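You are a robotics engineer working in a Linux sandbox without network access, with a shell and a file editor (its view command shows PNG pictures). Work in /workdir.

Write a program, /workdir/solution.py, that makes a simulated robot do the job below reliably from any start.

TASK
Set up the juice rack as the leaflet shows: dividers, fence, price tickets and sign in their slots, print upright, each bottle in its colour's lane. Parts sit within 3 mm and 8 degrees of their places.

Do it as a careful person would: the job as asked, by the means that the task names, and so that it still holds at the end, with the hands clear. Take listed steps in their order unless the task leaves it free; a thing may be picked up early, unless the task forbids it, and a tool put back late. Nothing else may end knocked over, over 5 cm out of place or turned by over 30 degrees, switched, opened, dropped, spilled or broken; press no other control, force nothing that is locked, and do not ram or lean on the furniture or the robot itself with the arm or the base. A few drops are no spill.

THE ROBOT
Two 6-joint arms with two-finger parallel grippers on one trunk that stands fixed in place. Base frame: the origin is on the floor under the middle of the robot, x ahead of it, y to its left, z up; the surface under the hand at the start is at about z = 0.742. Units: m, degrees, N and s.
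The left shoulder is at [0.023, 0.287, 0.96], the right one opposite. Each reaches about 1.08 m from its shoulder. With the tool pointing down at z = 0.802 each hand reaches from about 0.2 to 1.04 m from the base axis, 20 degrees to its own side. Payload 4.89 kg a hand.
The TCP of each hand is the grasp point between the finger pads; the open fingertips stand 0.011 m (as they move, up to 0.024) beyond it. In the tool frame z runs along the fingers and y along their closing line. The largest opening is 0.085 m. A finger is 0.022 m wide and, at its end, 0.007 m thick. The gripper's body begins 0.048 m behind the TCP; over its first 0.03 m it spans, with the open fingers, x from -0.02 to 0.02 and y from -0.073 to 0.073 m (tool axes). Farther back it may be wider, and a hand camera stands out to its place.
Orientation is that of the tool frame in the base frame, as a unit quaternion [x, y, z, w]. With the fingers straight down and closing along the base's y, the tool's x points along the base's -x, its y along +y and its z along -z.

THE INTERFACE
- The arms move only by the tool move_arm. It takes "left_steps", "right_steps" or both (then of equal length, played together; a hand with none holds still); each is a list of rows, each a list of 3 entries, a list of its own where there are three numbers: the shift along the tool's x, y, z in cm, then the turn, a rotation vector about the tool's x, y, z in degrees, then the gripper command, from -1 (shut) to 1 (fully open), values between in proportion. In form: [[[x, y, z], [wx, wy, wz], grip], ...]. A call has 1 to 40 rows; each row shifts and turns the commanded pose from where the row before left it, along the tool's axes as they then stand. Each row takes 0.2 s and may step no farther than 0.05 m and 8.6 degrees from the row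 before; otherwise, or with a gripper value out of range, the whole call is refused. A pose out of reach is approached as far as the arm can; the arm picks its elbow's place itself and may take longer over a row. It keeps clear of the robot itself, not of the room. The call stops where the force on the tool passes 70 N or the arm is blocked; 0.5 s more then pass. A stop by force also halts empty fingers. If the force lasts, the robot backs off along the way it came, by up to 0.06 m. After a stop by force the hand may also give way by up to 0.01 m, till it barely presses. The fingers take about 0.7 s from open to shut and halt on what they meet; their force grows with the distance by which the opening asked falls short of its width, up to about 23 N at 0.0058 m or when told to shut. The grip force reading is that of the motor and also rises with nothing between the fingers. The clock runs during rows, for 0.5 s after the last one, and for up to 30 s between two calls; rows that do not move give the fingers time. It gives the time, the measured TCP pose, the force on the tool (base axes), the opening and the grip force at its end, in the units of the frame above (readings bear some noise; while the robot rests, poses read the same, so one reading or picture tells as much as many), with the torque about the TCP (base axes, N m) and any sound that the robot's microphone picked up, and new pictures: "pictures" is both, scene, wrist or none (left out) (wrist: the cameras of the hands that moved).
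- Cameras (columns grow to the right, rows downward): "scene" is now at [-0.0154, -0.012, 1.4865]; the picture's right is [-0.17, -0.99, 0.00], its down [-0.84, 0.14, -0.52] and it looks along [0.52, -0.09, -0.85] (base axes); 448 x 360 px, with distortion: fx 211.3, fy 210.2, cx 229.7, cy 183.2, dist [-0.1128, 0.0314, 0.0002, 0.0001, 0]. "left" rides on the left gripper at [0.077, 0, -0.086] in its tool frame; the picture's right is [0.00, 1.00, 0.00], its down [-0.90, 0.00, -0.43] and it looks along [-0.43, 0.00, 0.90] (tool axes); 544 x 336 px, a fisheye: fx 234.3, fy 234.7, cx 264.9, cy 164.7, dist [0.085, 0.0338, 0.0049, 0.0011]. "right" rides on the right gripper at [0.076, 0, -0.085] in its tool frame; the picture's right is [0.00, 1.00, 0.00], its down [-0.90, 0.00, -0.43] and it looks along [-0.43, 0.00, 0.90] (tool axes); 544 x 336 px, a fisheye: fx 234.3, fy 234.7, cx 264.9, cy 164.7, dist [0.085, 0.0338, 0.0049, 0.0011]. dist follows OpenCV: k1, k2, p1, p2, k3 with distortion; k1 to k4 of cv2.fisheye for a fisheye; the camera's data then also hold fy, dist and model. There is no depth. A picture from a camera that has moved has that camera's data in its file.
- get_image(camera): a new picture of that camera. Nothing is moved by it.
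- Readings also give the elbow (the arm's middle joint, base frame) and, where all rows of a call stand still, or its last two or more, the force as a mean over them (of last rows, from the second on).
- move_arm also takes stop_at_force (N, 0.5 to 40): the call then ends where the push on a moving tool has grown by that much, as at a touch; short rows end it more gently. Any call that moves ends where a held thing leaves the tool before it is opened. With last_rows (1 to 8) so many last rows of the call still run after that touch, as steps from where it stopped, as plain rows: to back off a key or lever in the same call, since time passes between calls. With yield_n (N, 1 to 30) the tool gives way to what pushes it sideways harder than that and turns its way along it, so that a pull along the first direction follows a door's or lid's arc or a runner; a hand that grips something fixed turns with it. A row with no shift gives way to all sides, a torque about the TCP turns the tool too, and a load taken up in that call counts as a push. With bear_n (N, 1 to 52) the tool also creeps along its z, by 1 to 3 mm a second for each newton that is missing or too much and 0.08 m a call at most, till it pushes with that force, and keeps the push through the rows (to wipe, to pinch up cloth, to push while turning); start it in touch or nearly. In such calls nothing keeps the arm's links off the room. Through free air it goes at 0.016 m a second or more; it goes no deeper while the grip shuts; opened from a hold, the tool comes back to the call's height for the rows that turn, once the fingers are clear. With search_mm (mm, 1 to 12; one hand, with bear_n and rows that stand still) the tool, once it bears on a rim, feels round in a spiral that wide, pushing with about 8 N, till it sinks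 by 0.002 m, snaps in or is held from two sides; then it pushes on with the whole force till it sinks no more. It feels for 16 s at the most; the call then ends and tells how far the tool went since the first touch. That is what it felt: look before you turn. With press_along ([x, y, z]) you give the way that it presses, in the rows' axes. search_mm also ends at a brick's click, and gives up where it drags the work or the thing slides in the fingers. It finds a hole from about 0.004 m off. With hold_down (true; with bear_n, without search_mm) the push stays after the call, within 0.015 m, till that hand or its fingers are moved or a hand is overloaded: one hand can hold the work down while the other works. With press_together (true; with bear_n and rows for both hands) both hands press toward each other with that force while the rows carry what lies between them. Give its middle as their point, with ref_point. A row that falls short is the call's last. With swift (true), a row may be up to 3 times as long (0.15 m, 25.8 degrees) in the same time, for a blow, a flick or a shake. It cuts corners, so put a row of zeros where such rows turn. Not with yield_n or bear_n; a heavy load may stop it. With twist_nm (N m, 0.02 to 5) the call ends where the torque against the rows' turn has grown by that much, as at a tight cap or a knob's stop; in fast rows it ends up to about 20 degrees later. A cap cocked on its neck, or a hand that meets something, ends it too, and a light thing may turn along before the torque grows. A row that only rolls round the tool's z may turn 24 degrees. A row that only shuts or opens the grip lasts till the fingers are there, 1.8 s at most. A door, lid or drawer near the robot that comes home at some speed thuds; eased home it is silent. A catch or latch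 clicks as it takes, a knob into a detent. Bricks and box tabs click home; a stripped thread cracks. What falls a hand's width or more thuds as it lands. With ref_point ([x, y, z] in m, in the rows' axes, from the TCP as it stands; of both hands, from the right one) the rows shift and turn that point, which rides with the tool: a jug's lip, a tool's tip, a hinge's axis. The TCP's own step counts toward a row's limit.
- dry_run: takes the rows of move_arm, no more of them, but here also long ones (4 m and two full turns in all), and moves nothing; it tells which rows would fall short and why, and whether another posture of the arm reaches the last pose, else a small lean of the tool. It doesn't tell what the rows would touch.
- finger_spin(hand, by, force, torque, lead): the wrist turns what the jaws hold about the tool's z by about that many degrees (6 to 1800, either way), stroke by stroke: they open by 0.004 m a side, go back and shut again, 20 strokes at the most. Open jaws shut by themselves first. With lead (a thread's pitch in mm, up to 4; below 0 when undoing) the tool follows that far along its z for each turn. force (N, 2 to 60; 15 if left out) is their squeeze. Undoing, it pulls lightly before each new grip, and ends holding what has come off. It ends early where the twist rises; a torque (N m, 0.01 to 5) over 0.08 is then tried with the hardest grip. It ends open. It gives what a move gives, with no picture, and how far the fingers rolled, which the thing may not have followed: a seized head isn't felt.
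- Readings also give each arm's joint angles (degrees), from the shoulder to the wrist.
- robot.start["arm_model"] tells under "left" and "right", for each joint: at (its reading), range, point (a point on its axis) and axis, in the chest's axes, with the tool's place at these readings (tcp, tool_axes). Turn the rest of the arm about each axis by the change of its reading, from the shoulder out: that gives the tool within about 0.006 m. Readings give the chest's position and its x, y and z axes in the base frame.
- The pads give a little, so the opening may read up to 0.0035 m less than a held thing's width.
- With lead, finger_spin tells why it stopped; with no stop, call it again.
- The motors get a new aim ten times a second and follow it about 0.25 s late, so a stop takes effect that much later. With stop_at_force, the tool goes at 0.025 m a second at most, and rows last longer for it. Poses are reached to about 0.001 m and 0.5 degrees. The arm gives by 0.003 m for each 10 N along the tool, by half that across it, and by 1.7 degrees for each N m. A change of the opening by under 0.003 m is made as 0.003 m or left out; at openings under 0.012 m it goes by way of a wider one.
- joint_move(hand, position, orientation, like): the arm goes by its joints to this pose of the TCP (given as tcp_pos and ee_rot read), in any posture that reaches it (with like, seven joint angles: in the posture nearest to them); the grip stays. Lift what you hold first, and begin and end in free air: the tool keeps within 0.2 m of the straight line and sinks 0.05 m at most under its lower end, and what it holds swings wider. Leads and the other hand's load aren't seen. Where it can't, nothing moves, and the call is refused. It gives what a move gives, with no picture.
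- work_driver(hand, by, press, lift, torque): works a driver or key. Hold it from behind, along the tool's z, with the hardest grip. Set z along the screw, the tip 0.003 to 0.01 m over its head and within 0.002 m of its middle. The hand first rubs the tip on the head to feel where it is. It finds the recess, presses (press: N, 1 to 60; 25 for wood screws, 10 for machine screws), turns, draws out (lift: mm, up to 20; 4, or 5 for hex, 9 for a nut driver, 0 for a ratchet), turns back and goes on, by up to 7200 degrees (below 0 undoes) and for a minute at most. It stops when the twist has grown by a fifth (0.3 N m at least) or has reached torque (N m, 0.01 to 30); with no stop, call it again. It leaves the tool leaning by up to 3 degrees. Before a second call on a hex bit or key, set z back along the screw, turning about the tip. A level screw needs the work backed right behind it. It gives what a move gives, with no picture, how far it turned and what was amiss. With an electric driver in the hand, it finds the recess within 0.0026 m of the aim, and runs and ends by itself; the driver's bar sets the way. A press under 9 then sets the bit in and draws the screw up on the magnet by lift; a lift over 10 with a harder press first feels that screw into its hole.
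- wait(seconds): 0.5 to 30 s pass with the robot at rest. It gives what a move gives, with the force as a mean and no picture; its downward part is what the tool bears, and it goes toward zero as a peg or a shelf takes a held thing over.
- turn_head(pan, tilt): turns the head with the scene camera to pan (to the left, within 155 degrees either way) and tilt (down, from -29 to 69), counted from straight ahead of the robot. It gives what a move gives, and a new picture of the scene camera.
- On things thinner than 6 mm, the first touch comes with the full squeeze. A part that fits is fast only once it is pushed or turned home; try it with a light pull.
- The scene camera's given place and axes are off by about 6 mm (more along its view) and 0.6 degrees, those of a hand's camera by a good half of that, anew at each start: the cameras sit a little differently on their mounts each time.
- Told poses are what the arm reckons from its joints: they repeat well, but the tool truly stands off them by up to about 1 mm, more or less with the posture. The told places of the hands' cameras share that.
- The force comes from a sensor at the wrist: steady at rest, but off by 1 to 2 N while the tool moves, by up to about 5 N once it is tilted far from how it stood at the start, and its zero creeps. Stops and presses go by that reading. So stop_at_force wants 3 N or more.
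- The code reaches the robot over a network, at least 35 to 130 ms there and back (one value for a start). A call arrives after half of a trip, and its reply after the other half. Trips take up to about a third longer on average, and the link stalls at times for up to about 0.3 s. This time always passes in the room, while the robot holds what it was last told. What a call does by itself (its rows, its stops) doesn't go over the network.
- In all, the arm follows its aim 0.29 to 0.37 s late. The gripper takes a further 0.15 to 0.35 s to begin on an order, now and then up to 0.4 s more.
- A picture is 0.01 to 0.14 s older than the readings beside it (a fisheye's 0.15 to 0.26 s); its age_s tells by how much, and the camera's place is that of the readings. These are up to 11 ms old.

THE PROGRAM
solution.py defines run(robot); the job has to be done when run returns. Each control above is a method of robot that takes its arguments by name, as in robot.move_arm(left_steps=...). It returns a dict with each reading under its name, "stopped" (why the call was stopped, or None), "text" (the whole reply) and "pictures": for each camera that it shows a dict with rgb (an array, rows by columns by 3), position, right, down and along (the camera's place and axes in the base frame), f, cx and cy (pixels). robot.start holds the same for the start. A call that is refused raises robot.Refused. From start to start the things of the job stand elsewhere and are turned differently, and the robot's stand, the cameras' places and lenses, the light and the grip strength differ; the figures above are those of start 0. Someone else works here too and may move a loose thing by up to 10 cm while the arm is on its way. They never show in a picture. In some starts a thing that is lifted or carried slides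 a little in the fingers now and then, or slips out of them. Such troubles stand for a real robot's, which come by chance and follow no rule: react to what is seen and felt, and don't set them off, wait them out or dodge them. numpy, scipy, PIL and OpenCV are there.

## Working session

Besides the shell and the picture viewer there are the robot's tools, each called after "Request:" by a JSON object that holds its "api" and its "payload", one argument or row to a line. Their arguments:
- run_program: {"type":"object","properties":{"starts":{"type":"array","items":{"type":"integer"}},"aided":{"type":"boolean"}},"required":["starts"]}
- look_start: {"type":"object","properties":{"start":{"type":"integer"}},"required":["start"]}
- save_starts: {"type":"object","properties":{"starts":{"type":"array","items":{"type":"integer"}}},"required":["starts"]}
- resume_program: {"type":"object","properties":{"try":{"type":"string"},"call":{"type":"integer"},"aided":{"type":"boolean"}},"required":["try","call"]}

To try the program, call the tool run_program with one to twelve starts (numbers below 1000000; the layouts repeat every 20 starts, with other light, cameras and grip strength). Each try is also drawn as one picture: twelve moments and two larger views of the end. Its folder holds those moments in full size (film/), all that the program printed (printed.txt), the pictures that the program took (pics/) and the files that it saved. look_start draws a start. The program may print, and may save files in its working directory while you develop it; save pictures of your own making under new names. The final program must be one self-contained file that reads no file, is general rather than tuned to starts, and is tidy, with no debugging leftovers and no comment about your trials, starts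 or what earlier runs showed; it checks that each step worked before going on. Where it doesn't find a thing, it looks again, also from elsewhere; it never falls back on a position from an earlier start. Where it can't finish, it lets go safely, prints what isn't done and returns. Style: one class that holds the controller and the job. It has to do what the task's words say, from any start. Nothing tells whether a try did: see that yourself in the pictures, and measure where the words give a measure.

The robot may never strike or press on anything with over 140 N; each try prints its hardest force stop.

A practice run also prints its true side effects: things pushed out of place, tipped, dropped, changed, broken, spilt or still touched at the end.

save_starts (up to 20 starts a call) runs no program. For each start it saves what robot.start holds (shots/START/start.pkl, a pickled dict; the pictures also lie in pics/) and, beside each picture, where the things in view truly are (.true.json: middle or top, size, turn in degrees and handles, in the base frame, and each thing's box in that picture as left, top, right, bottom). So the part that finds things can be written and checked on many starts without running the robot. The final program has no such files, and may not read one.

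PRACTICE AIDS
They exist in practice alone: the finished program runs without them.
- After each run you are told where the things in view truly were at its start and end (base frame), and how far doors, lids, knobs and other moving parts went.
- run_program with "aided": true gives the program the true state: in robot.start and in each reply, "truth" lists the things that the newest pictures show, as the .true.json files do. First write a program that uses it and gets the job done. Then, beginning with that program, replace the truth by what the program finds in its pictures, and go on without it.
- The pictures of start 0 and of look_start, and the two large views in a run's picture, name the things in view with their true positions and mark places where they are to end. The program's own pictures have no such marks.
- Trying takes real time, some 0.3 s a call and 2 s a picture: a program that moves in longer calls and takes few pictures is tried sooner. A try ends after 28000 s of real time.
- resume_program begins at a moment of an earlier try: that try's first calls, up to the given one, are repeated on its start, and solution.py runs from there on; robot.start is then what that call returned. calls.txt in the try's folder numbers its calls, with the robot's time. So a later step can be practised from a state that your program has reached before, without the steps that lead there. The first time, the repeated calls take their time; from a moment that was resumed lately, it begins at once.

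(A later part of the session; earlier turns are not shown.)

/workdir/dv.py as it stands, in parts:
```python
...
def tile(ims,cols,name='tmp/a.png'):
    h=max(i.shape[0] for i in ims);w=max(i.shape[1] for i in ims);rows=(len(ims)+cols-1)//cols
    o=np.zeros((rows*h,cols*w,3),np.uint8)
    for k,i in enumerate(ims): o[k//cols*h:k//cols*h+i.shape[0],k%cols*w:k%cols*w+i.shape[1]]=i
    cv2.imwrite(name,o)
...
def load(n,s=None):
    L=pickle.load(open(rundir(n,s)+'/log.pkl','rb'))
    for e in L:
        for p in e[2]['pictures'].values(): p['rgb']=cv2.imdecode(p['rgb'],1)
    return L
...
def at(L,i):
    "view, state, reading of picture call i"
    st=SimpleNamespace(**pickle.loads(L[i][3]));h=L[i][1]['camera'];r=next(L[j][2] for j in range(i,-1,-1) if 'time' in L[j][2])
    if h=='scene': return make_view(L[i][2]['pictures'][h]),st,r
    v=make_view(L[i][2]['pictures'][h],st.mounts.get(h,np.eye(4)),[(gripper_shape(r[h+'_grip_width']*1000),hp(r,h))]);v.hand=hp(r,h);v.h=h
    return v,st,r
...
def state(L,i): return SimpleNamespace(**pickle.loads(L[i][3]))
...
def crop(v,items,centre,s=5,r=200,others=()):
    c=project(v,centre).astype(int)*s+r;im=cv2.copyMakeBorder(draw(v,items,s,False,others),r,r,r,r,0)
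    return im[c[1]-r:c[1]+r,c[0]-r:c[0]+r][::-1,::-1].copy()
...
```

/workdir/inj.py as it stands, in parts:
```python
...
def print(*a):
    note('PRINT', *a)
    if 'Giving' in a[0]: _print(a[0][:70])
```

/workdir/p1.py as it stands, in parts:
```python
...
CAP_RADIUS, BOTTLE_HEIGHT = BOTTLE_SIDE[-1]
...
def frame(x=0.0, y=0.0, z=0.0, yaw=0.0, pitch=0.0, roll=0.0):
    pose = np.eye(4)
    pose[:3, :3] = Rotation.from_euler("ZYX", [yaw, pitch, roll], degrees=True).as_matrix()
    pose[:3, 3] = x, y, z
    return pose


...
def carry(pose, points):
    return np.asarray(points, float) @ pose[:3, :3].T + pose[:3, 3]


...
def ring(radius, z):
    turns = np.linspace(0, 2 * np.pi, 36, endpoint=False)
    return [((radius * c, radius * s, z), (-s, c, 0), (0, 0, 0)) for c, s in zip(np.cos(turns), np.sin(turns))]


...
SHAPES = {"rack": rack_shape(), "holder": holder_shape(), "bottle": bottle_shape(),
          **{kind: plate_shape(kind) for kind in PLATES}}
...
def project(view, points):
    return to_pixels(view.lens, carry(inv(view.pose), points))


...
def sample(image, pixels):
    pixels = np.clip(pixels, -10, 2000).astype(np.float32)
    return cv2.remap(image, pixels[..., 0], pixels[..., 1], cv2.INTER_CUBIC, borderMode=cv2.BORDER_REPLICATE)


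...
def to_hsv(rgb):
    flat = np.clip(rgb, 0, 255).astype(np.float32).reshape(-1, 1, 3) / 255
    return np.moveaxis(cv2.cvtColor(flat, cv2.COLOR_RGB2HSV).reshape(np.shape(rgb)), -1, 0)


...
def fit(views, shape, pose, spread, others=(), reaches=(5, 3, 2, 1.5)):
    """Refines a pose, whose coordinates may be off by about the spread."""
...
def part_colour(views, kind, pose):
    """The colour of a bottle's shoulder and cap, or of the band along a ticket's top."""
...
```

Request:
{"api": "run_program", "payload": {
  "starts": [60,61,62,63,64,65,66,67,68,69]
}}

```text
start 60: the program ran to its end; ended at 572 s after 255 calls; force stops 0; side effects: none; picture: runs/028_start60/film.png
truly, at the start (base frame, m): grey juice rack middle [0.497, -0.022, 0.804], turned -6.0 degrees; red sign middle [0.469, 0.215, 0.781], turned 0.0 degrees; clear fence middle [0.469, 0.17, 0.779], turned 0.0 degrees; white divider middle [0.507, 0.125, 0.775], turned 0.0 degrees; white divider middle [0.394, 0.125, 0.775], turned 0.0 degrees; pink price ticket middle [0.304, 0.125, 0.767], turned 0.0 degrees; yellow price ticket middle [0.324, 0.215, 0.767], turned 0.0 degrees; green price ticket middle [0.324, 0.17, 0.767], turned 0.0 degrees; pink juice bottle middle [0.458, -0.159, 0.803], turned -105.0 degrees; pink juice bottle middle [0.335, -0.23, 0.803], turned -96.0 degrees; yellow juice bottle middle [0.398, -0.228, 0.803], turned -88.0 degrees; yellow juice bottle middle [0.332, -0.164, 0.803], turned -62.0 degrees; green juice bottle middle [0.461, -0.225, 0.803], turned -71.0 degrees; green juice bottle middle [0.395, -0.162, 0.803], turned -79.0 degrees; silver foot middle [0.514, 0.295, 0.761], turned 90.0 degrees; grey parts holder middle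 [0.419, 0.17, 0.75], turned -90.0 degrees
truly, at the end (base frame, m): grey juice rack middle [0.497, -0.022, 0.804], turned -6.0 degrees; red sign middle [0.506, 0.049, 0.888], turned -6.0 degrees; clear fence middle [0.492, -0.071, 0.78], turned -6.0 degrees; white divider middle [0.528, -0.016, 0.776], turned 84.0 degrees; white divider middle [0.468, -0.01, 0.776], turned 84.0 degrees; pink price ticket middle [0.431, -0.084, 0.768], turned -6.0 degrees; yellow price ticket middle [0.49, -0.091, 0.768], turned -6.0 degrees; green price ticket middle [0.549, -0.097, 0.768], turned -6.0 degrees; pink juice bottle middle [0.435, -0.032, 0.815], turned -105.0 degrees; pink juice bottle middle [0.443, 0.021, 0.815], turned -96.0 degrees; yellow juice bottle middle [0.495, -0.039, 0.815], turned -88.0 degrees; yellow juice bottle middle [0.501, 0.014, 0.815], turned -67.0 degrees; green juice bottle middle [0.56, 0.008, 0.815], turned -71.0 degrees; green juice bottle middle [0.555, -0.045, 0.815], turned -79.0 degrees; silver stem middle [0.55, 0.438, 0.796], turned 90.0 degrees; red ticket holder middle [0.522, 0.382, 0.766], turned -180.0 degrees
green bottle: no green bottle is in sight
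real 1146

start 61: the program ran to its end; ended at 582 s after 263 calls; force stops 0; side effects: none; picture: runs/028_start61/film.png
truly, at the start (base frame, m): grey juice rack middle [0.385, -0.03, 0.804], turned -22.0 degrees; red sign middle [0.469, 0.215, 0.781], turned 0.0 degrees; clear fence middle [0.469, 0.17, 0.779], turned 0.0 degrees; white divider middle [0.507, 0.125, 0.775], turned 0.0 degrees; white divider middle [0.394, 0.125, 0.775], turned 0.0 degrees; pink price ticket middle [0.304, 0.125, 0.767], turned 0.0 degrees; yellow price ticket middle [0.324, 0.215, 0.767], turned 0.0 degrees; green price ticket middle [0.324, 0.17, 0.767], turned 0.0 degrees; pink juice bottle middle [0.51, -0.19, 0.803], turned -107.0 degrees; pink juice bottle middle [0.383, -0.255, 0.803], turned -98.0 degrees; yellow juice bottle middle [0.446, -0.256, 0.803], turned -90.0 degrees; yellow juice bottle middle [0.384, -0.189, 0.803], turned -64.0 degrees; green juice bottle middle [0.509, -0.256, 0.803], turned -73.0 degrees; green juice bottle middle [0.447, -0.19, 0.803], turned -81.0 degrees; bottle tray middle [0.447, -0.223, 0.756], turned -90.0 degrees; rack leaflet middle [0.788, -0.057, 0.873], turned -88.0 degrees
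truly, at the end (base frame, m): grey juice rack middle [0.385, -0.03, 0.804], turned -22.0 degrees; red sign middle [0.412, 0.036, 0.888], turned -22.0 degrees; clear fence middle [0.367, -0.076, 0.78], turned -22.0 degrees; white divider middle [0.416, -0.033, 0.776], turned 68.0 degrees; white divider middle [0.361, -0.011, 0.776], turned 68.0 degrees; pink price ticket middle [0.303, -0.072, 0.768], turned -22.0 degrees; yellow price ticket middle [0.36, -0.093, 0.768], turned -22.0 degrees; green price ticket middle [0.415, -0.117, 0.768], turned -22.0 degrees; pink juice bottle middle [0.344, 0.027, 0.815], turned -107.0 degrees; pink juice bottle middle [0.322, -0.023, 0.815], turned -98.0 degrees; yellow juice bottle middle [0.378, -0.045, 0.815], turned -88.0 degrees; yellow juice bottle middle [0.399, 0.005, 0.815], turned -64.0 degrees; green juice bottle middle [0.434, -0.068, 0.815], turned -73.0 degrees; green juice bottle middle [0.454, -0.018, 0.815], turned -81.0 degrees; silver stem middle [0.55, 0.438, 0.796], turned 90.0 degrees; red ticket holder middle [0.522, 0.382, 0.766], turned 180.0 degrees
yellow bottle: the yellow bottle left the fingers
yellow bottle: stopped in row 2 (right hand): the held thing left the tool; the commanded pose is now the measured one
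real 1149

start 62: the program ran to its end; ended at 675 s after 302 calls; force stops 0; side effects: none; picture: runs/028_start62/film.png
truly, at the start (base frame, m): grey juice rack middle [0.539, -0.025, 0.804], turned 100.0 degrees; red sign middle [0.469, 0.215, 0.781], turned 0.0 degrees; clear fence middle [0.469, 0.17, 0.779], turned 0.0 degrees; white divider middle [0.507, 0.125, 0.775], turned 0.0 degrees; white divider middle [0.394, 0.125, 0.775], turned 0.0 degrees; pink price ticket middle [0.304, 0.125, 0.767], turned 0.0 degrees; yellow price ticket middle [0.324, 0.215, 0.767], turned 0.0 degrees; green price ticket middle [0.324, 0.17, 0.767], turned 0.0 degrees; pink juice bottle middle [0.476, -0.184, 0.803], turned -107.0 degrees; pink juice bottle middle [0.35, -0.251, 0.803], turned -98.0 degrees; yellow juice bottle middle [0.413, -0.251, 0.803], turned -90.0 degrees; yellow juice bottle middle [0.35, -0.185, 0.803], turned -64.0 degrees; green juice bottle middle [0.476, -0.25, 0.803], turned -73.0 degrees; green juice bottle middle [0.413, -0.185, 0.803], turned -81.0 degrees; orange t-shirt middle [0.631, -0.43, 0.762], its own corners (two of the hem, then the upper outer ends) [[0.58, -0.453, 0.743], [0.635, -0.424, 0.742], [0.663, -0.492, 0.741], [0.587, -0.315, 0.741]], the middle of its top edge [0.676, -0.395, 0.742], 22% lying open; silver foot middle [0.514, 0.295, 0.761], turned 90.0 degrees
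truly, at the end (base frame, m): grey juice rack middle [0.539, -0.025, 0.804], turned 100.0 degrees; red sign middle [0.469, -0.038, 0.888], turned -80.0 degrees; clear fence middle [0.587, -0.016, 0.78], turned -80.0 degrees; white divider middle [0.524, 0.003, 0.776], turned 10.0 degrees; white divider middle [0.535, -0.056, 0.776], turned 10.0 degrees; pink price ticket middle [0.617, -0.072, 0.768], turned -80.0 degrees; yellow price ticket middle [0.607, -0.013, 0.768], turned -80.0 degrees; green price ticket middle [0.596, 0.046, 0.768], turned -80.0 degrees; pink juice bottle middle [0.512, -0.091, 0.815], turned -107.0 degrees; pink juice bottle middle [0.565, -0.08, 0.815], turned -97.0 degrees; yellow juice bottle middle [0.502, -0.031, 0.815], turned -89.0 degrees; yellow juice bottle middle [0.555, -0.021, 0.815], turned -64.0 degrees; green juice bottle middle [0.491, 0.028, 0.815], turned -73.0 degrees; green juice bottle middle [0.544, 0.039, 0.815], turned -81.0 degrees; silver stem middle [0.55, 0.438, 0.796], turned 90.0 degrees; folded orange t-shirt middle [0.349, -0.425, 0.771], turned -89.0 degrees
pink bottle: the pink bottle left the fingers
green bottle: no green bottle is in sight
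green bottle: no green bottle is in sight
sign: the rack is not where it was
sign: the rack is not where it was
real 1310

start 63: the program ran to its end; ended at 1009 s after 415 calls; force stops 0; side effects: none; picture: runs/028_start63/film.png
truly, at the start (base frame, m): grey juice rack middle [0.451, -0.087, 0.804], turned 75.0 degrees; red sign middle [0.479, 0.16, 0.781], turned 3.0 degrees; clear fence middle [0.482, 0.115, 0.779], turned 3.0 degrees; white divider middle [0.522, 0.072, 0.775], turned 3.0 degrees; white divider middle [0.409, 0.067, 0.775], turned 3.0 degrees; pink price ticket middle [0.319, 0.063, 0.767], turned 3.0 degrees; yellow price ticket middle [0.335, 0.153, 0.767], turned 3.0 degrees; green price ticket middle [0.337, 0.109, 0.767], turned 3.0 degrees; pink juice bottle middle [0.532, -0.247, 0.803], turned -107.0 degrees; pink juice bottle middle [0.406, -0.313, 0.803], turned -98.0 degrees; yellow juice bottle middle [0.469, -0.313, 0.803], turned -90.0 degrees; yellow juice bottle middle [0.406, -0.247, 0.803], turned -64.0 degrees; green juice bottle middle [0.532, -0.313, 0.803], turned -73.0 degrees; green juice bottle middle [0.469, -0.247, 0.803], turned -81.0 degrees; orange t-shirt middle [0.681, -0.48, 0.762], its own corners (two of the hem, then the upper outer ends) [[0.63, -0.503, 0.743], [0.685, -0.474, 0.742], [0.713, -0.542, 0.741], [0.637, -0.365, 0.741]], the middle of its top edge [0.726, -0.445, 0.742], 22% lying open; grey parts holder middle [0.432, 0.113, 0.75], turned -87.0 degrees
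truly, at the end (base frame, m): grey juice rack middle [0.452, -0.087, 0.804], turned 75.0 degrees; red sign middle [0.382, -0.069, 0.888], turned 75.0 degrees; clear fence middle [0.498, -0.099, 0.78], turned 75.0 degrees; white divider middle [0.45, -0.056, 0.776], turned -15.0 degrees; white divider middle [0.435, -0.114, 0.776], turned -15.0 degrees; pink price ticket middle [0.503, -0.163, 0.768], turned 75.0 degrees; yellow price ticket middle [0.518, -0.105, 0.768], turned -105.0 degrees; green price ticket middle [0.532, -0.046, 0.768], turned 75.0 degrees; pink juice bottle middle [0.453, -0.149, 0.815], turned -110.0 degrees; pink juice bottle middle [0.4, -0.136, 0.815], turned -98.0 degrees; yellow juice bottle middle [0.415, -0.079, 0.815], turned -90.0 degrees; yellow juice bottle middle [0.468, -0.091, 0.815], turned -58.0 degrees; green juice bottle middle [0.483, -0.034, 0.815], turned -73.0 degrees; green juice bottle middle [0.43, -0.02, 0.815], turned -79.0 degrees; silver stem middle [0.6, 0.388, 0.796], turned 90.0 degrees; red ticket holder middle [0.572, 0.332, 0.766], turned 180.0 degrees
divider: the divider left the fingers
fence: the fence left the fingers
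yellow bottle: the yellow bottle left the fingers
pink bottle: the pink bottle left the fingers
yellow ticket: the yellow ticket left the fingers
yellow ticket: the yellow ticket is not where it was
yellow ticket: the yellow ticket had to be slid into the open first
real 1706

start 64: the program ran to its end; ended at 590 s after 276 calls; force stops 0; side effects: none; picture: runs/028_start64/film.png
truly, at the start (base frame, m): grey juice rack middle [0.583, 0.001, 0.804], turned 169.0 degrees; red sign middle [0.588, 0.236, 0.781], turned -2.0 degrees; clear fence middle [0.587, 0.191, 0.779], turned -2.0 degrees; white divider middle [0.623, 0.145, 0.775], turned -2.0 degrees; white divider middle [0.51, 0.149, 0.775], turned -2.0 degrees; pink price ticket middle [0.42, 0.151, 0.767], turned -2.0 degrees; yellow price ticket middle [0.443, 0.241, 0.767], turned -2.0 degrees; green price ticket middle [0.442, 0.196, 0.767], turned -2.0 degrees; pink juice bottle middle [0.532, -0.147, 0.803], turned -107.0 degrees; pink juice bottle middle [0.406, -0.213, 0.803], turned -98.0 degrees; yellow juice bottle middle [0.469, -0.213, 0.803], turned -90.0 degrees; yellow juice bottle middle [0.406, -0.147, 0.803], turned -64.0 degrees; green juice bottle middle [0.532, -0.213, 0.803], turned -73.0 degrees; green juice bottle middle [0.469, -0.147, 0.803], turned -81.0 degrees; orange t-shirt middle [0.681, -0.38, 0.762], its own corners (two of the hem, then the upper outer ends) [[0.631, -0.403, 0.743], [0.685, -0.374, 0.742], [0.713, -0.442, 0.741], [0.637, -0.265, 0.741]], the middle of its top edge [0.726, -0.345, 0.742], 22% lying open; grey parts holder middle [0.537, 0.193, 0.75], turned -92.0 degrees
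truly, at the end (base frame, m): grey juice rack middle [0.583, 0.001, 0.804], turned 169.0 degrees; red sign middle [0.57, -0.068, 0.888], turned -11.0 degrees; clear fence middle [0.593, 0.049, 0.78], turned -11.0 degrees; white divider middle [0.552, -0.002, 0.776], turned 79.0 degrees; white divider middle [0.61, -0.013, 0.776], turned 79.0 degrees; pink price ticket middle [0.655, 0.057, 0.768], turned -11.0 degrees; yellow price ticket middle [0.597, 0.069, 0.768], turned -11.0 degrees; green price ticket middle [0.538, 0.081, 0.768], turned -11.0 degrees; pink juice bottle middle [0.635, -0.047, 0.815], turned -107.0 degrees; pink juice bottle middle [0.644, 0.006, 0.815], turned -93.0 degrees; yellow juice bottle middle [0.586, 0.017, 0.815], turned -90.0 degrees; yellow juice bottle middle [0.576, -0.035, 0.815], turned -64.0 degrees; green juice bottle middle [0.516, -0.025, 0.815], turned -73.0 degrees; green juice bottle middle [0.527, 0.029, 0.815], turned -81.0 degrees; silver stem middle [0.6, 0.488, 0.796], turned 90.0 degrees; red ticket holder middle [0.572, 0.432, 0.766], turned -180.0 degrees
fence: the fence left the fingers
real 1146

start 65: the program ran to its end; ended at 563 s after 251 calls; force stops 0; side effects: none; picture: runs/028_start65/film.png
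truly, at the start (base frame, m): grey juice rack middle [0.44, -0.032, 0.804], turned -14.0 degrees; red sign middle [0.568, 0.202, 0.781], turned -2.0 degrees; clear fence middle [0.567, 0.157, 0.779], turned -2.0 degrees; white divider middle [0.604, 0.111, 0.775], turned -2.0 degrees; white divider middle [0.491, 0.115, 0.775], turned -2.0 degrees; pink price ticket middle [0.401, 0.117, 0.767], turned -2.0 degrees; yellow price ticket middle [0.424, 0.207, 0.767], turned -2.0 degrees; green price ticket middle [0.422, 0.162, 0.767], turned -2.0 degrees; pink juice bottle middle [0.573, -0.18, 0.803], turned -104.0 degrees; pink juice bottle middle [0.451, -0.252, 0.803], turned -95.0 degrees; yellow juice bottle middle [0.514, -0.249, 0.803], turned -87.0 degrees; yellow juice bottle middle [0.447, -0.186, 0.803], turned -61.0 degrees; green juice bottle middle [0.576, -0.246, 0.803], turned -70.0 degrees; green juice bottle middle [0.51, -0.183, 0.803], turned -78.0 degrees; silver stem middle [0.6, 0.438, 0.796], turned 90.0 degrees; red ticket holder middle [0.572, 0.382, 0.766], turned -180.0 degrees
truly, at the end (base frame, m): grey juice rack middle [0.44, -0.032, 0.804], turned -14.0 degrees; red sign middle [0.458, 0.038, 0.888], turned -14.0 degrees; clear fence middle [0.429, -0.078, 0.78], turned -14.0 degrees; white divider middle [0.471, -0.03, 0.776], turned 76.0 degrees; white divider middle [0.413, -0.016, 0.776], turned 77.0 degrees; pink price ticket middle [0.366, -0.084, 0.768], turned -14.0 degrees; yellow price ticket middle [0.424, -0.098, 0.768], turned -14.0 degrees; green price ticket middle [0.483, -0.113, 0.768], turned -14.0 degrees; pink juice bottle middle [0.378, -0.034, 0.815], turned -104.0 degrees; pink juice bottle middle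 [0.391, 0.019, 0.815], turned -95.0 degrees; yellow juice bottle middle [0.45, 0.005, 0.815], turned -87.0 degrees; yellow juice bottle middle [0.436, -0.048, 0.815], turned -61.0 degrees; green juice bottle middle [0.494, -0.062, 0.815], turned -70.0 degrees; green juice bottle middle [0.507, -0.009, 0.815], turned -78.0 degrees; silver stem middle [0.6, 0.438, 0.796], turned 90.0 degrees; red ticket holder middle [0.572, 0.382, 0.766], turned -180.0 degrees
real 1077

start 66: the program ran to its end; ended at 564 s after 254 calls; force stops 0; side effects: none; picture: runs/028_start66/film.png
truly, at the start (base frame, m): grey juice rack middle [0.489, -0.11, 0.804], turned -2.0 degrees; red sign middle [0.626, 0.152, 0.781], turned -3.0 degrees; clear fence middle [0.624, 0.107, 0.779], turned -3.0 degrees; white divider middle [0.659, 0.06, 0.775], turned -3.0 degrees; white divider middle [0.547, 0.066, 0.775], turned -3.0 degrees; pink price ticket middle [0.457, 0.071, 0.767], turned -3.0 degrees; yellow price ticket middle [0.481, 0.16, 0.767], turned -3.0 degrees; green price ticket middle [0.479, 0.115, 0.767], turned -3.0 degrees; pink juice bottle middle [0.588, -0.24, 0.803], turned -107.0 degrees; pink juice bottle middle [0.463, -0.306, 0.803], turned -98.0 degrees; yellow juice bottle middle [0.526, -0.306, 0.803], turned -90.0 degrees; yellow juice bottle middle [0.462, -0.24, 0.803], turned -64.0 degrees; green juice bottle middle [0.589, -0.306, 0.803], turned -73.0 degrees; green juice bottle middle [0.525, -0.24, 0.803], turned -81.0 degrees; grey parts holder middle [0.574, 0.11, 0.75], turned -93.0 degrees; bottle tray middle [0.526, -0.273, 0.756], turned -90.0 degrees
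truly, at the end (base frame, m): grey juice rack middle [0.489, -0.11, 0.804], turned -2.0 degrees; red sign middle [0.492, -0.038, 0.888], turned -2.0 degrees; clear fence middle [0.487, -0.158, 0.78], turned -2.0 degrees; white divider middle [0.519, -0.101, 0.776], turned 88.0 degrees; white divider middle [0.459, -0.1, 0.776], turned 88.0 degrees; pink price ticket middle [0.428, -0.175, 0.768], turned -2.0 degrees; yellow price ticket middle [0.488, -0.177, 0.768], turned -2.0 degrees; green price ticket middle [0.548, -0.178, 0.768], turned -2.0 degrees; pink juice bottle middle [0.43, -0.07, 0.815], turned -107.0 degrees; pink juice bottle middle [0.428, -0.124, 0.815], turned -98.0 degrees; yellow juice bottle middle [0.49, -0.071, 0.815], turned -90.0 degrees; yellow juice bottle middle [0.488, -0.126, 0.815], turned -64.0 degrees; green juice bottle middle [0.548, -0.127, 0.815], turned -73.0 degrees; green juice bottle middle [0.55, -0.073, 0.815], turned -81.0 degrees; silver stem middle [0.65, 0.388, 0.796], turned 90.0 degrees; red ticket holder middle [0.622, 0.332, 0.766], turned 180.0 degrees
real 1097

start 67: the program ran to its end; ended at 636 s after 287 calls; force stops 0; side effects: none; picture: runs/028_start67/film.png
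truly, at the start (base frame, m): grey juice rack middle [0.493, -0.001, 0.804], turned -88.0 degrees; red sign middle [0.497, 0.242, 0.781], turned -2.0 degrees; clear fence middle [0.495, 0.197, 0.779], turned -2.0 degrees; white divider middle [0.531, 0.15, 0.775], turned -2.0 degrees; white divider middle [0.418, 0.155, 0.775], turned -2.0 degrees; pink price ticket middle [0.328, 0.158, 0.767], turned -2.0 degrees; yellow price ticket middle [0.352, 0.247, 0.767], turned -2.0 degrees; green price ticket middle [0.35, 0.202, 0.767], turned -2.0 degrees; pink juice bottle middle [0.532, -0.147, 0.803], turned -107.0 degrees; pink juice bottle middle [0.406, -0.213, 0.803], turned -98.0 degrees; yellow juice bottle middle [0.469, -0.213, 0.803], turned -90.0 degrees; yellow juice bottle middle [0.406, -0.147, 0.803], turned -64.0 degrees; green juice bottle middle [0.532, -0.213, 0.803], turned -73.0 degrees; green juice bottle middle [0.469, -0.147, 0.803], turned -81.0 degrees; grey parts holder middle [0.445, 0.199, 0.75], turned -92.0 degrees; orange t-shirt middle [0.681, -0.38, 0.762], its own corners (two of the hem, then the upper outer ends) [[0.631, -0.403, 0.743], [0.685, -0.374, 0.742], [0.713, -0.442, 0.741], [0.637, -0.265, 0.741]], the middle of its top edge [0.726, -0.345, 0.742], 22% lying open
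truly, at the end (base frame, m): grey juice rack middle [0.445, 0.02, 0.804], turned -89.0 degrees; red sign middle [0.517, 0.022, 0.888], turned -89.0 degrees; clear fence middle [0.396, 0.019, 0.78], turned -89.0 degrees; white divider middle [0.455, -0.009, 0.776], turned 1.0 degrees; white divider middle [0.454, 0.051, 0.776], turned 1.0 degrees; pink price ticket middle [0.375, 0.079, 0.768], turned -89.0 degrees; yellow price ticket middle [0.376, 0.019, 0.768], turned -89.0 degrees; green price ticket middle [0.378, -0.041, 0.768], turned -89.0 degrees; pink juice bottle middle [0.482, 0.081, 0.815], turned -107.0 degrees; pink juice bottle middle [0.426, 0.081, 0.815], turned -98.0 degrees; yellow juice bottle middle [0.428, 0.02, 0.815], turned -90.0 degrees; yellow juice bottle middle [0.483, 0.02, 0.815], turned -64.0 degrees; green juice bottle middle [0.429, -0.04, 0.815], turned -73.0 degrees; green juice bottle middle [0.484, -0.039, 0.815], turned -80.0 degrees; silver stem middle [0.6, 0.488, 0.796], turned 90.0 degrees; red ticket holder middle [0.572, 0.432, 0.766], turned -180.0 degrees
survey: the views of the rack disagree
divider: the divider left the fingers
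real 1207

start 68: the program ran to its end; ended at 559 s after 256 calls; force stops 0; side effects: none; picture: runs/028_start68/film.png
truly, at the start (base frame, m): grey juice rack middle [0.371, 0.068, 0.804], turned 99.0 degrees; red sign middle [0.479, 0.308, 0.781], turned 1.0 degrees; clear fence middle [0.48, 0.263, 0.779], turned 1.0 degrees; white divider middle [0.519, 0.218, 0.775], turned 1.0 degrees; white divider middle [0.406, 0.216, 0.775], turned 1.0 degrees; pink price ticket middle [0.316, 0.214, 0.767], turned 1.0 degrees; yellow price ticket middle [0.334, 0.304, 0.767], turned 1.0 degrees; green price ticket middle [0.335, 0.259, 0.767], turned 1.0 degrees; pink juice bottle middle [0.482, -0.097, 0.803], turned -107.0 degrees; pink juice bottle middle [0.356, -0.163, 0.803], turned -98.0 degrees; yellow juice bottle middle [0.419, -0.163, 0.803], turned -90.0 degrees; yellow juice bottle middle [0.356, -0.097, 0.803], turned -64.0 degrees; green juice bottle middle [0.482, -0.163, 0.803], turned -73.0 degrees; green juice bottle middle [0.419, -0.097, 0.803], turned -81.0 degrees; silver stem middle [0.55, 0.538, 0.796], turned 90.0 degrees; red ticket holder middle [0.522, 0.482, 0.766], turned 180.0 degrees
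truly, at the end (base frame, m): grey juice rack middle [0.372, 0.068, 0.804], turned 99.0 degrees; red sign middle [0.301, 0.056, 0.888], turned -81.0 degrees; clear fence middle [0.42, 0.075, 0.78], turned -81.0 degrees; white divider middle [0.358, 0.096, 0.776], turned 9.0 degrees; white divider middle [0.367, 0.037, 0.776], turned 9.0 degrees; pink price ticket middle [0.449, 0.019, 0.768], turned -81.0 degrees; yellow price ticket middle [0.44, 0.078, 0.768], turned -81.0 degrees; green price ticket middle [0.43, 0.138, 0.768], turned -81.0 degrees; pink juice bottle middle [0.344, 0.002, 0.815], turned -107.0 degrees; pink juice bottle middle [0.397, 0.011, 0.815], turned -98.0 degrees; yellow juice bottle middle [0.388, 0.07, 0.815], turned -90.0 degrees; yellow juice bottle middle [0.335, 0.062, 0.815], turned -66.0 degrees; green juice bottle middle [0.379, 0.13, 0.815], turned -73.0 degrees; green juice bottle middle [0.326, 0.121, 0.815], turned -77.0 degrees; silver stem middle [0.55, 0.538, 0.796], turned 90.0 degrees; red ticket holder middle [0.522, 0.482, 0.766], turned 180.0 degrees
real 1068

start 69: the program ran to its end; ended at 589 s after 275 calls; force stops 0; side effects: none; picture: runs/028_start69/film.png
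truly, at the start (base frame, m): grey juice rack middle [0.45, -0.117, 0.804], turned -87.0 degrees; red sign middle [0.469, 0.115, 0.781], turned 0.0 degrees; clear fence middle [0.469, 0.07, 0.779], turned 0.0 degrees; white divider middle [0.507, 0.025, 0.775], turned 0.0 degrees; white divider middle [0.394, 0.025, 0.775], turned 0.0 degrees; pink price ticket middle [0.304, 0.025, 0.767], turned 0.0 degrees; yellow price ticket middle [0.324, 0.115, 0.767], turned 0.0 degrees; green price ticket middle [0.324, 0.07, 0.767], turned 0.0 degrees; pink juice bottle middle [0.485, -0.286, 0.803], turned -111.0 degrees; pink juice bottle middle [0.355, -0.343, 0.803], turned -102.0 degrees; yellow juice bottle middle [0.418, -0.348, 0.803], turned -94.0 degrees; yellow juice bottle middle [0.359, -0.277, 0.803], turned -68.0 degrees; green juice bottle middle [0.481, -0.352, 0.803], turned -77.0 degrees; green juice bottle middle [0.422, -0.282, 0.803], turned -85.0 degrees; silver foot middle [0.514, 0.195, 0.761], turned 90.0 degrees; grey parts holder middle [0.419, 0.07, 0.75], turned -90.0 degrees
truly, at the end (base frame, m): grey juice rack middle [0.45, -0.117, 0.804], turned -87.0 degrees; red sign middle [0.521, -0.113, 0.888], turned -87.0 degrees; clear fence middle [0.402, -0.12, 0.78], turned -87.0 degrees; white divider middle [0.461, -0.146, 0.776], turned 3.0 degrees; white divider middle [0.457, -0.087, 0.776], turned 3.0 degrees; pink price ticket middle [0.378, -0.061, 0.768], turned -87.0 degrees; yellow price ticket middle [0.381, -0.121, 0.768], turned -87.0 degrees; green price ticket middle [0.385, -0.181, 0.768], turned -87.0 degrees; pink juice bottle middle [0.43, -0.058, 0.815], turned -111.0 degrees; pink juice bottle middle [0.484,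 -0.055, 0.815], turned -100.0 degrees; yellow juice bottle middle [0.489, -0.114, 0.815], turned -94.0 degrees; yellow juice bottle middle [0.433, -0.118, 0.815], turned -68.0 degrees; green juice bottle middle [0.491, -0.173, 0.815], turned -77.0 degrees; green juice bottle middle [0.437, -0.178, 0.815], turned -85.0 degrees; silver stem middle [0.55, 0.338, 0.796], turned 90.0 degrees; folded orange t-shirt middle [0.349, -0.525, 0.771], turned -89.0 degrees
pink ticket: the pink ticket left the fingers
pink ticket: stopped in row 1 (left hand): the held thing left the tool; the commanded pose is now the measured one
real 1160
```

```bash
cd /workdir && ls runs/028_start63 runs/028_start63/film && cat runs/028_start63/printed.txt && cat dv.py && cat n.sh
```

```text
runs/028_start63:
calls.txt
film
film.png
log.pkl
notes.txt
pics
printed.txt
solution.py

runs/028_start63/film:
00_0s.png
01_30s.png
02_82s.png
03_111s.png
04_174s.png
05_231s.png
06_324s.png
07_403s.png
08_556s.png
09_716s.png
10_938s.png
11_1009s.png
divider: the divider left the fingers
fence: the fence left the fingers
yellow bottle: the yellow bottle left the fingers
pink bottle: the pink bottle left the fingers
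yellow ticket: the yellow ticket left the fingers
yellow ticket: the yellow ticket is not where it was
yellow ticket: the yellow ticket had to be slid into the open first
real 1706
import pickle,time,json,glob,os,sys
from p1 import *
np.set_printoptions(suppress=True,precision=2,linewidth=170)
def hand_of(view):
    c=np.eye(4);c[:3,:3]=np.array([[0,1,0],[-.903,0,-.4295],[-.4295,0,.903]]).T;c[:3,3]=76.5,0,-85.5
    return view.told@inv(c)@TOOL_TO_HAND
def vw(p,mount=np.eye(4),w=85):
    v=make_view(p,mount)
    if p['model']=='fisheye': v.blockers=[(gripper_shape(w),hand_of(v))]
    return v
def draw(view,items,s=2,flip=True,others=()):
    im=cv2.resize((255*(view.rgb[:,:,::-1]/255)**.8).astype(np.uint8),None,fx=s,fy=s,interpolation=cv2.INTER_CUBIC)
    for shape,pose in items:
        e=contour(shape,carry(inv(pose),view.pose[:3,3]));P=carry(pose,e[:,0]);P=P[in_sight(view,P,list(items)+list(others))]
        for q in project(view,P): cv2.circle(im,tuple(((q+.5)*s).astype(int)),1,(255,0,255),-1)
    return im[::-1,::-1].copy() if flip else im
def tile(ims,cols,name='tmp/a.png'):
    h=max(i.shape[0] for i in ims);w=max(i.shape[1] for i in ims);rows=(len(ims)+cols-1)//cols
    o=np.zeros((rows*h,cols*w,3),np.uint8)
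    for k,i in enumerate(ims): o[k//cols*h:k//cols*h+i.shape[0],k%cols*w:k%cols*w+i.shape[1]]=i
    cv2.imwrite(name,o)
def rundir(n,s=None): return glob.glob(f'/workdir/runs/{int(n):03d}_'+('*' if s is None else f'start{s}'))[0]
def load(n,s=None):
    L=pickle.load(open(rundir(n,s)+'/log.pkl','rb'))
    for e in L:
        for p in e[2]['pictures'].values(): p['rgb']=cv2.imdecode(p['rgb'],1)
    return L
def hp(r,h):
    pose=frame(*np.array(r[h+'_tcp_pos'])*1000);pose[:3,:3]=Rotation.from_quat(r[h+'_ee_rot']).as_matrix();return pose@TOOL_TO_HAND
def at(L,i):
    "view, state, reading of picture call i"
    st=SimpleNamespace(**pickle.loads(L[i][3]));h=L[i][1]['camera'];r=next(L[j][2] for j in range(i,-1,-1) if 'time' in L[j][2])
    if h=='scene': return make_view(L[i][2]['pictures'][h]),st,r
    v=make_view(L[i][2]['pictures'][h],st.mounts.get(h,np.eye(4)),[(gripper_shape(r[h+'_grip_width']*1000),hp(r,h))]);v.hand=hp(r,h);v.h=h
    return v,st,r
def calls(L,a=0,b=10000):
    for i,(n,kw,r,_) in list(enumerate(L))[a:b]:
        if n=='move_arm':
            h='left' if 'left_steps' in kw else 'right'
            print(i,r['time'],h[0],len(kw[h+'_steps']),coordinates(hp(r,h)).round(1),'w',round(r[h+'_grip_width']*1000,1),r[h+'_grasp_force'],'F',r[h+'_ft_force'],(r['stopped'] or '')[:60])
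        else: print(i,n,kw if n!='dry_run' else '')
def show(L,idx,cols=3,s=1.15,name='tmp/a.png'):
    ims=[]
    for i in idx:
        h,p=next(iter(L[i][2]['pictures'].items()));im=draw(make_view(p),[],s,h!='scene');cv2.putText(im,str(i),(5,20),0,.7,(0,255,255),2);ims.append(im)
    tile(ims,cols,name)

def state(L,i): return SimpleNamespace(**pickle.loads(L[i][3]))
def inhand(L,a=1,b=10000):
    r=L[0][2]
    for i,e in list(enumerate(L))[a:b]:
        if 'time' not in e[2]: continue
        r=e[2];st=state(L,i)
        if not st.held: continue
        h=st.hand;H=hp(r,h);k=st.held.kind;ht=PLATES[k][2] if k in PLATES else 115
        exp=carry(H@st.held.in_hand,(0,0,ht/2))
        T=[t for t in r.get('truth',[]) if k in t['name']]
        if not T: print(i,k,'no truth');continue
        t=min(T,key=lambda t:norm(np.array(t['centre'])*1000-exp))
        d=(np.array(t['centre'])*1000-exp)@H[:3,:3]
        print(i,r['time'],k,'z',round(H[2,3],1),'off',d.round(1),'tilt',t.get('tilt'),t['foot_top_z'],'w',round(r[h+'_grip_width']*1000,1),'F',r[h+'_ft_force'],(r['stopped'] or '')[:50])
def jobat(L,i):
    "a job object with the state before call i"
    import solution as S
    j=S.JuiceRackJob.__new__(S.JuiceRackJob);vars(j).update(pickle.loads(L[i][3]));j.reading=next(L[k][2] for k in range(i,-1,-1) if 'time' in L[k][2]);return j
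def crop(v,items,centre,s=5,r=200,others=()):
    c=project(v,centre).astype(int)*s+r;im=cv2.copyMakeBorder(draw(v,items,s,False,others),r,r,r,r,0)
    return im[c[1]-r:c[1]+r,c[0]-r:c[0]+r][::-1,::-1].copy()
def lines(n,s,key):
    import re
    return [(int(re.match(r'\[(\d+)',l)[1]),l) for l in open(rundir(n,s)+'/notes.txt') if key in l]
def pics(L,i,n=2): return [j for j in range(i+1) if L[j][0]=='get_image'][-n:]
#!/bin/bash
echo "== $2"; awk -F'[][]' "\$2>=$3 && \$2<=$4" /workdir/runs/0$1_start$2/notes.txt | grep -v 'survey rack' | sed 's/  */ /g; s/STOP stopped in row/S/; s/(left hand): the force on the tool changed.*//;s/(right hand): the force on the tool changed.*//' | grep -v '^\[[0-9]*\] S [0-9]* $' | cut -c1-${W:-150}
```

View /workdir/runs/028_start63/film.png

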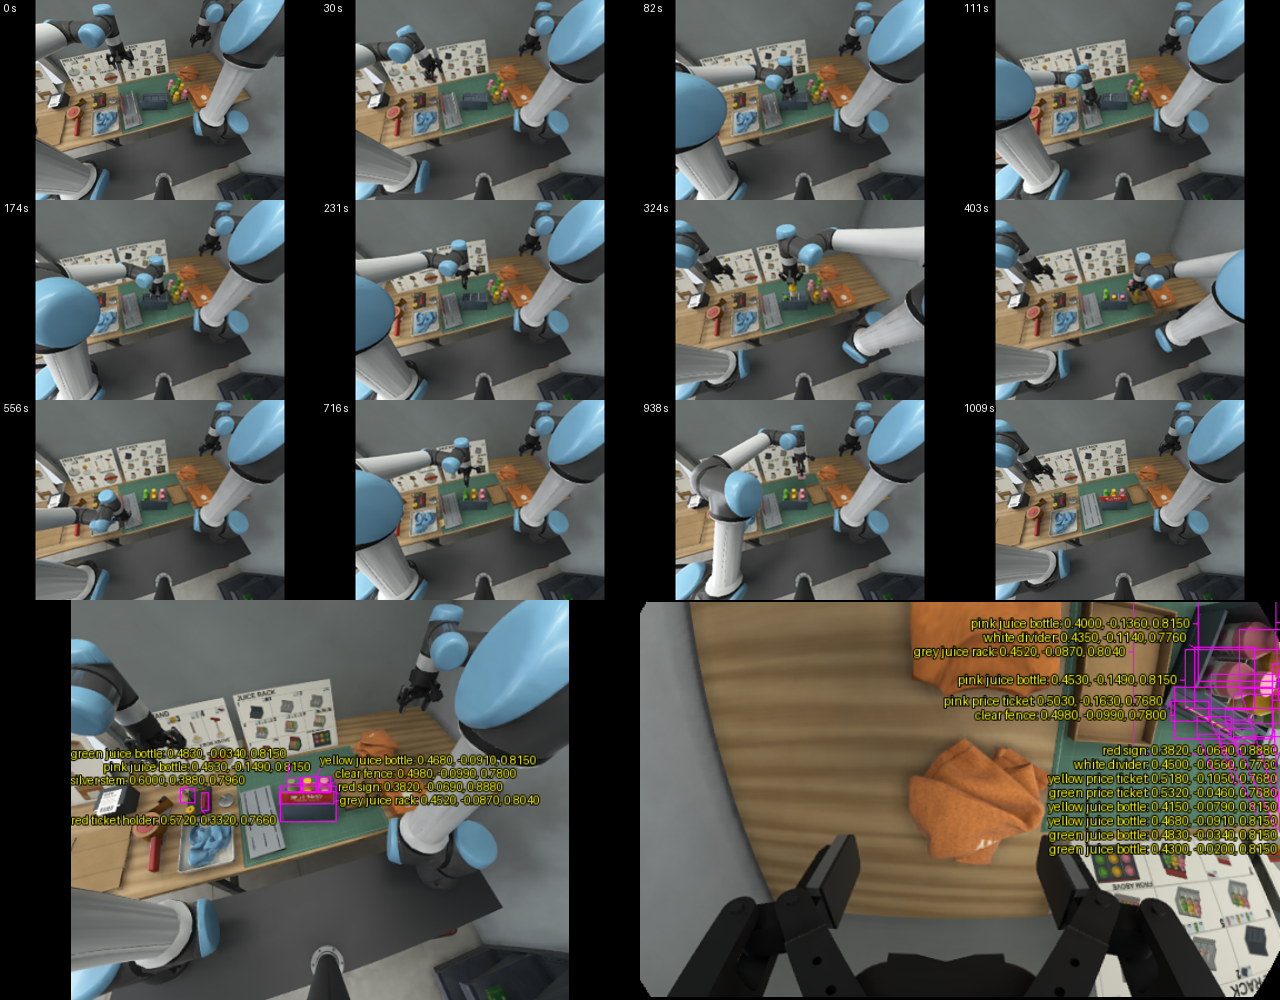

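```bash
cd /workdir && for s in 60 62; do echo == $s; grep -E 'PRINT|calib|^\[[0-9]+\] (green|pink|yellow) \[' runs/028_start$s/notes.txt | sed 's/  */ /g' | cut -c1-130; done; ./n.sh 28 62 270 310
```

```text
== 60
[11] calib right [0.77, 0.74, 0.75, 0.91] [ 0.33 2.06 -2.84 -0.09 0.22 -0.31] [497.11 -21.51 741.93 -6.49 0. 0. ] 0.68
[11] yellow [ 332.8 -163.74 747.93]
[11] pink [ 335.13 -229.33 747.2 ]
[11] yellow [ 397.66 -226.67 748.34]
[11] pink [ 457.23 -159.17 748.69]
[11] green [ 459.85 -224.16 748.21]
[20] calib left [0.86, 0.93, 0.86, 0.91] [ 4.12 -0.42 -0.17 0.32 0.14 0.05] [496.82 -22.05 741.88 -6.64 0. 0. ] 0.84
[128] PRINT green bottle: no green bottle is in sight
[132] yellow [ 397.93 -226.62 748.37]
[132] pink [ 457.6 -159.14 748.62]
[132] green [ 395.67 -161.68 747.77]
== 62
[11] calib right [0.91, 0.78, 0.9, 0.76] [-4.96 0.69 -0.69 0.07 0.03 0. ] [538.53 -24.46 741.98 100.14 0. 0. ] 0.74
[11] yellow [ 413.42 -250.02 747.59]
[11] yellow [ 350.45 -185.01 746.83]
[11] pink [ 475.62 -184.2 747.06]
[11] pink [ 350.86 -250.49 746.33]
[11] green [ 476.06 -249.89 746.57]
[11] green [ 413.29 -184.54 744.78]
[20] calib left [0.68, 0.79, 0.45, 0.58] [-1.59 -4.33 -1.41 -0.29 0.39 -0.17] [538.82 -23.94 742.07 100.2 0. 0. ] 0.56
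[119] PRINT pink bottle: the pink bottle left the fingers
[124] yellow [ 350.97 -185.41 747.59]
[124] pink [ 476.19 -184.74 746.19]
[124] pink [ 351.18 -250.76 747.07]
[141] PRINT green bottle: no green bottle is in sight
[145] pink [ 351.01 -250.7 746.77]
[145] yellow [ 350.75 -185.38 746.72]
[145] PRINT green bottle: no green bottle is in sight
[149] yellow [ 350.4 -184.82 746.28]
[149] green [ 413.05 -184.59 744.09]
[149] pink [ 350.71 -250.53 746.02]
[275] PRINT sign: the rack is not where it was
[287] PRINT sign: the rack is not where it was
== 62
[270] down True [ 5.05 -6.45] [-0.4, 1.6, 0.4] None 0
[275] track rack [-0.94 -0.04 -0.55 -0.09] 0.32 0.38
[275] PRINT sign: the rack is not where it was
[285] holder [419.27 170.65 741.97 0.09 0. 0. ] 0.65
[285] sign [-1.24 0.32 12.84 0.11 -0.04 -2.91] 0.35 0.22 None
[287] track rack [0.19 0.04 0.32 0.06] 0.28 0.32
[287] PRINT sign: the rack is not where it was
[297] holder [419.42 170.7 741.96 0.08 0. 0. ] 0.63
[297] sign [-1.64 0.29 12.84 0.09 -0.06 -2.99] 0.34 0.22 None
[299] track rack [ 0.32 -0.2 -0.23 -0.03] 0.33 0.45
[301] check [-0.15 -0.78 -0. -0.03 0. -0.2 ] 0.85 0.75 True None None
```

```bash
cd /workdir && cat t15.py; python t15.py 28; grep -h 'track' runs/028_*/notes.txt | awk '{print $3,$(NF-1),$NF}' | sort -k2 -n | head -30 | tr '\n' ';'; echo; grep -h 'track' runs/028_*/notes.txt | awk '{print $3,$(NF-1),$NF}' | sort -k3 -n | head -20 | tr '\n' ';'
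```

```text
import glob,re,sys,numpy as np
from collections import defaultdict
D=defaultdict(list)
for f in sorted(sum((glob.glob(f'runs/0{n}*/notes.txt') for n in sys.argv[1:]),[])):
    k=None;z={}
    for l in open(f):
        m=re.match(r'\[\d+\] (?:\w+ )?(\w+) seen',l)
        if m: k=m[1];z={}
        m=re.match(r'\[(\d+)\] +(floor|end|down) \w+ \[(.*?)\]',l)
        if m and k!='bottle': z[m[2]]=np.array(m[3].split(),float)
        if 'PRINT' in l: z={}
        m=re.match(r'\[(\d+)\] +check \[.*?\] (\S+) (\S+) (\w+)',l)
        if m and 'down' in z: D[k,m[4]=='True' and float(m[2])+float(m[3])>1.17].append((z['floor'][1]-z['down'][1],z['end'][1]-z['down'][1],z['end'][0],z['floor'][1]));z={}
for k,v in sorted(D.items()):
    v=np.array(v).round(1);print(k,len(v))
    if k[1]: print('  sunk',np.sort(v[:,0]).tolist());print('  end',np.percentile(v[:,2],[0,5,50,95,100]))
    else: print('  ',v.tolist())
('divider', True) 20
  sunk [4.2, 4.6, 4.6, 4.8, 4.8, 4.9, 4.9, 5.0, 5.0, 5.0, 5.1, 5.1, 5.1, 5.2, 5.2, 5.3, 5.4, 5.6, 5.8, 6.4]
  end [0.6   0.695 1.15  2.4   2.4  ]
('fence', True) 10
  sunk [4.8, 5.0, 5.0, 5.3, 5.4, 5.4, 5.5, 5.5, 5.5, 6.4]
  end [-1.4  -1.22  0.05  1.94  2.3 ]
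('sign', True) 9
  sunk [5.8, 5.8, 6.2, 6.5, 6.6, 6.7, 6.9, 6.9, 7.0]
  end [-0.3  -0.18  0.1   2.    3.  ]
('ticket', True) 30
  sunk [2.1, 3.0, 3.1, 3.2, 3.3, 3.4, 3.5, 3.6, 3.6, 3.6, 3.7, 3.7, 3.7, 3.7, 3.7, 3.8, 3.8, 3.8, 3.8, 3.9, 3.9, 3.9, 3.9, 4.0, 4.1, 4.1, 4.1, 4.1, 4.2, 4.2]
  end [-2.    -1.585 -0.5    1.04   1.7  ]
rack 0.19 0.6;rack 0.25 0.67;rack 0.28 0.32;rack 0.28 0.59;rack 0.29 0.55;rack 0.29 0.6;rack 0.32 0.38;rack 0.33 0.45;rack 0.34 0.51;rack 0.36 0.77;rack 0.37 0.72;rack 0.38 0.43;rack 0.39 0.5;holder 0.4 0.49;rack 0.4 0.53;rack 0.4 0.53;rack 0.4 0.59;rack 0.4 0.69;rack 0.43 0.56;rack 0.43 0.65;rack 0.44 0.47;rack 0.44 0.62;rack 0.44 0.64;rack 0.45 0.49;rack 0.46 0.66;rack 0.46 0.7;holder 0.47 0.54;holder 0.47 0.59;rack 0.47 0.61;rack 0.47 0.71;
rack 0.28 0.32;rack 0.32 0.38;rack 0.38 0.43;rack 0.33 0.45;rack 0.44 0.47;holder 0.4 0.49;rack 0.45 0.49;rack 0.39 0.5;rack 0.34 0.51;rack 0.49 0.52;rack 0.4 0.53;rack 0.4 0.53;holder 0.47 0.54;rack 0.49 0.54;rack 0.29 0.55;rack 0.5 0.55;rack 0.43 0.56;rack 0.52 0.57;rack 0.52 0.57;holder 0.47 0.59;
```

```bash
cd /workdir && python - <<'E'
from dv import *
ims=[]
for s,i,xy in ((60,11,(395.5,-162)),(62,124,(413,-185)),(62,145,(413,-185)),(62,149,(413,-185))):
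    L=load(28,s)
    # survey overview picture
    P=[j for j in range(i+1) if L[j][0]=='get_image']
    j=P[0] if i==11 else P[-2]
    st=state(L,min(i+1,len(L)-1));v,_,r=at(L,j);v.pose=v.told@st.mounts['right']
    pose=frame(*xy,746)
    res=fit([v],SHAPES['bottle'],pose,(4,4,2,0,0,0),reaches=(3,2,1.5))
    pts=np.array([edge[0] for radius, z in ((18, 80), (15, 90), (9, BOTTLE_HEIGHT)) for edge in ring(radius, z)[::4]])
    h,sa,va=to_hsv(sample(v.rgb,project(v,carry(pose,pts))[None]))
    print(s,j,res.quality,res.share,part_colour([v],'bottle',pose));print(h.round());print(sa.round(2));print(va.round(2))
    ims.append(crop(v,[(SHAPES['bottle'],res.pose)],carry(pose,(0,0,70)),4,200))
tile(ims,4)
E
```

```text
60 3 0.6308257907189679 0.963855421686747 green
[[88. 97. 99. 99. 97. 95. 85. 82. 89. 92. 97. 99. 98. 97. 96. 91. 87. 91. 99. 98. 98. 99. 98. 98. 97. 97. 98.]]
[[0.53 0.58 0.54 0.52 0.54 0.59 0.58 0.58 0.53 0.56 0.54 0.5  0.48 0.5  0.52 0.58 0.61 0.57 0.49 0.48 0.48 0.47 0.48 0.49 0.5  0.5  0.5 ]]
[[0.38 0.58 0.74 0.77 0.7  0.51 0.38 0.33 0.34 0.42 0.66 0.79 0.78 0.78 0.67 0.48 0.37 0.37 0.74 0.77 0.78 0.79 0.78 0.76 0.74 0.74 0.73]]
62 122 0.6546635346930423 0.88 green
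[[ 85. 101. 104. 104. 100.  96.  92.  89.  79. 100. 102. 102. 104. 102.  99.  95.  96.  94. 102. 103. 103. 104. 104. 103. 104. 103. 102.]]
[[0.38 0.57 0.55 0.54 0.55 0.52 0.56 0.6  0.53 0.5  0.53 0.53 0.52 0.5  0.53 0.59 0.56 0.58 0.58 0.54 0.52 0.51 0.51 0.5  0.52 0.56 0.59]]
[[0.28 0.4  0.5  0.55 0.49 0.39 0.36 0.32 0.26 0.44 0.51 0.54 0.56 0.55 0.46 0.36 0.37 0.33 0.51 0.54 0.53 0.54 0.54 0.53 0.52 0.5  0.49]]
62 143 0.6664420524720669 0.88 green
[[ 92. 104. 107. 107. 100. 101.  90.  87.  84. 101. 104. 103. 103. 102. 104.  95.  95.  94. 102. 104. 102. 103. 102. 104. 104. 104. 102.]]
[[0.53 0.54 0.52 0.47 0.52 0.44 0.57 0.59 0.58 0.55 0.51 0.54 0.5  0.53 0.47 0.59 0.59 0.63 0.58 0.54 0.53 0.51 0.52 0.5  0.53 0.54 0.58]]
[[0.36 0.45 0.57 0.6  0.53 0.47 0.38 0.33 0.34 0.48 0.56 0.57 0.59 0.57 0.52 0.39 0.38 0.38 0.54 0.57 0.57 0.57 0.58 0.57 0.56 0.55 0.53]]
62 147 0.7078905347339051 0.927710843373494 green
[[ 94. 101. 104. 103.  97.  98.  95.  98.  97.  98. 100. 102. 103.  98. 100.  98.  99.  99.  99. 100. 101. 100. 101. 100. 101. 100.  99.]]
[[0.58 0.59 0.58 0.58 0.59 0.57 0.61 0.55 0.56 0.48 0.53 0.55 0.56 0.58 0.52 0.49 0.49 0.5  0.48 0.47 0.44 0.43 0.44 0.46 0.48 0.49 0.49]]
[[0.55 0.58 0.68 0.73 0.64 0.6  0.57 0.65 0.63 0.83 0.75 0.7  0.73 0.67 0.76 0.84 0.83 0.82 0.84 0.86 0.9  0.91 0.91 0.9  0.86 0.84 0.83]]
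```

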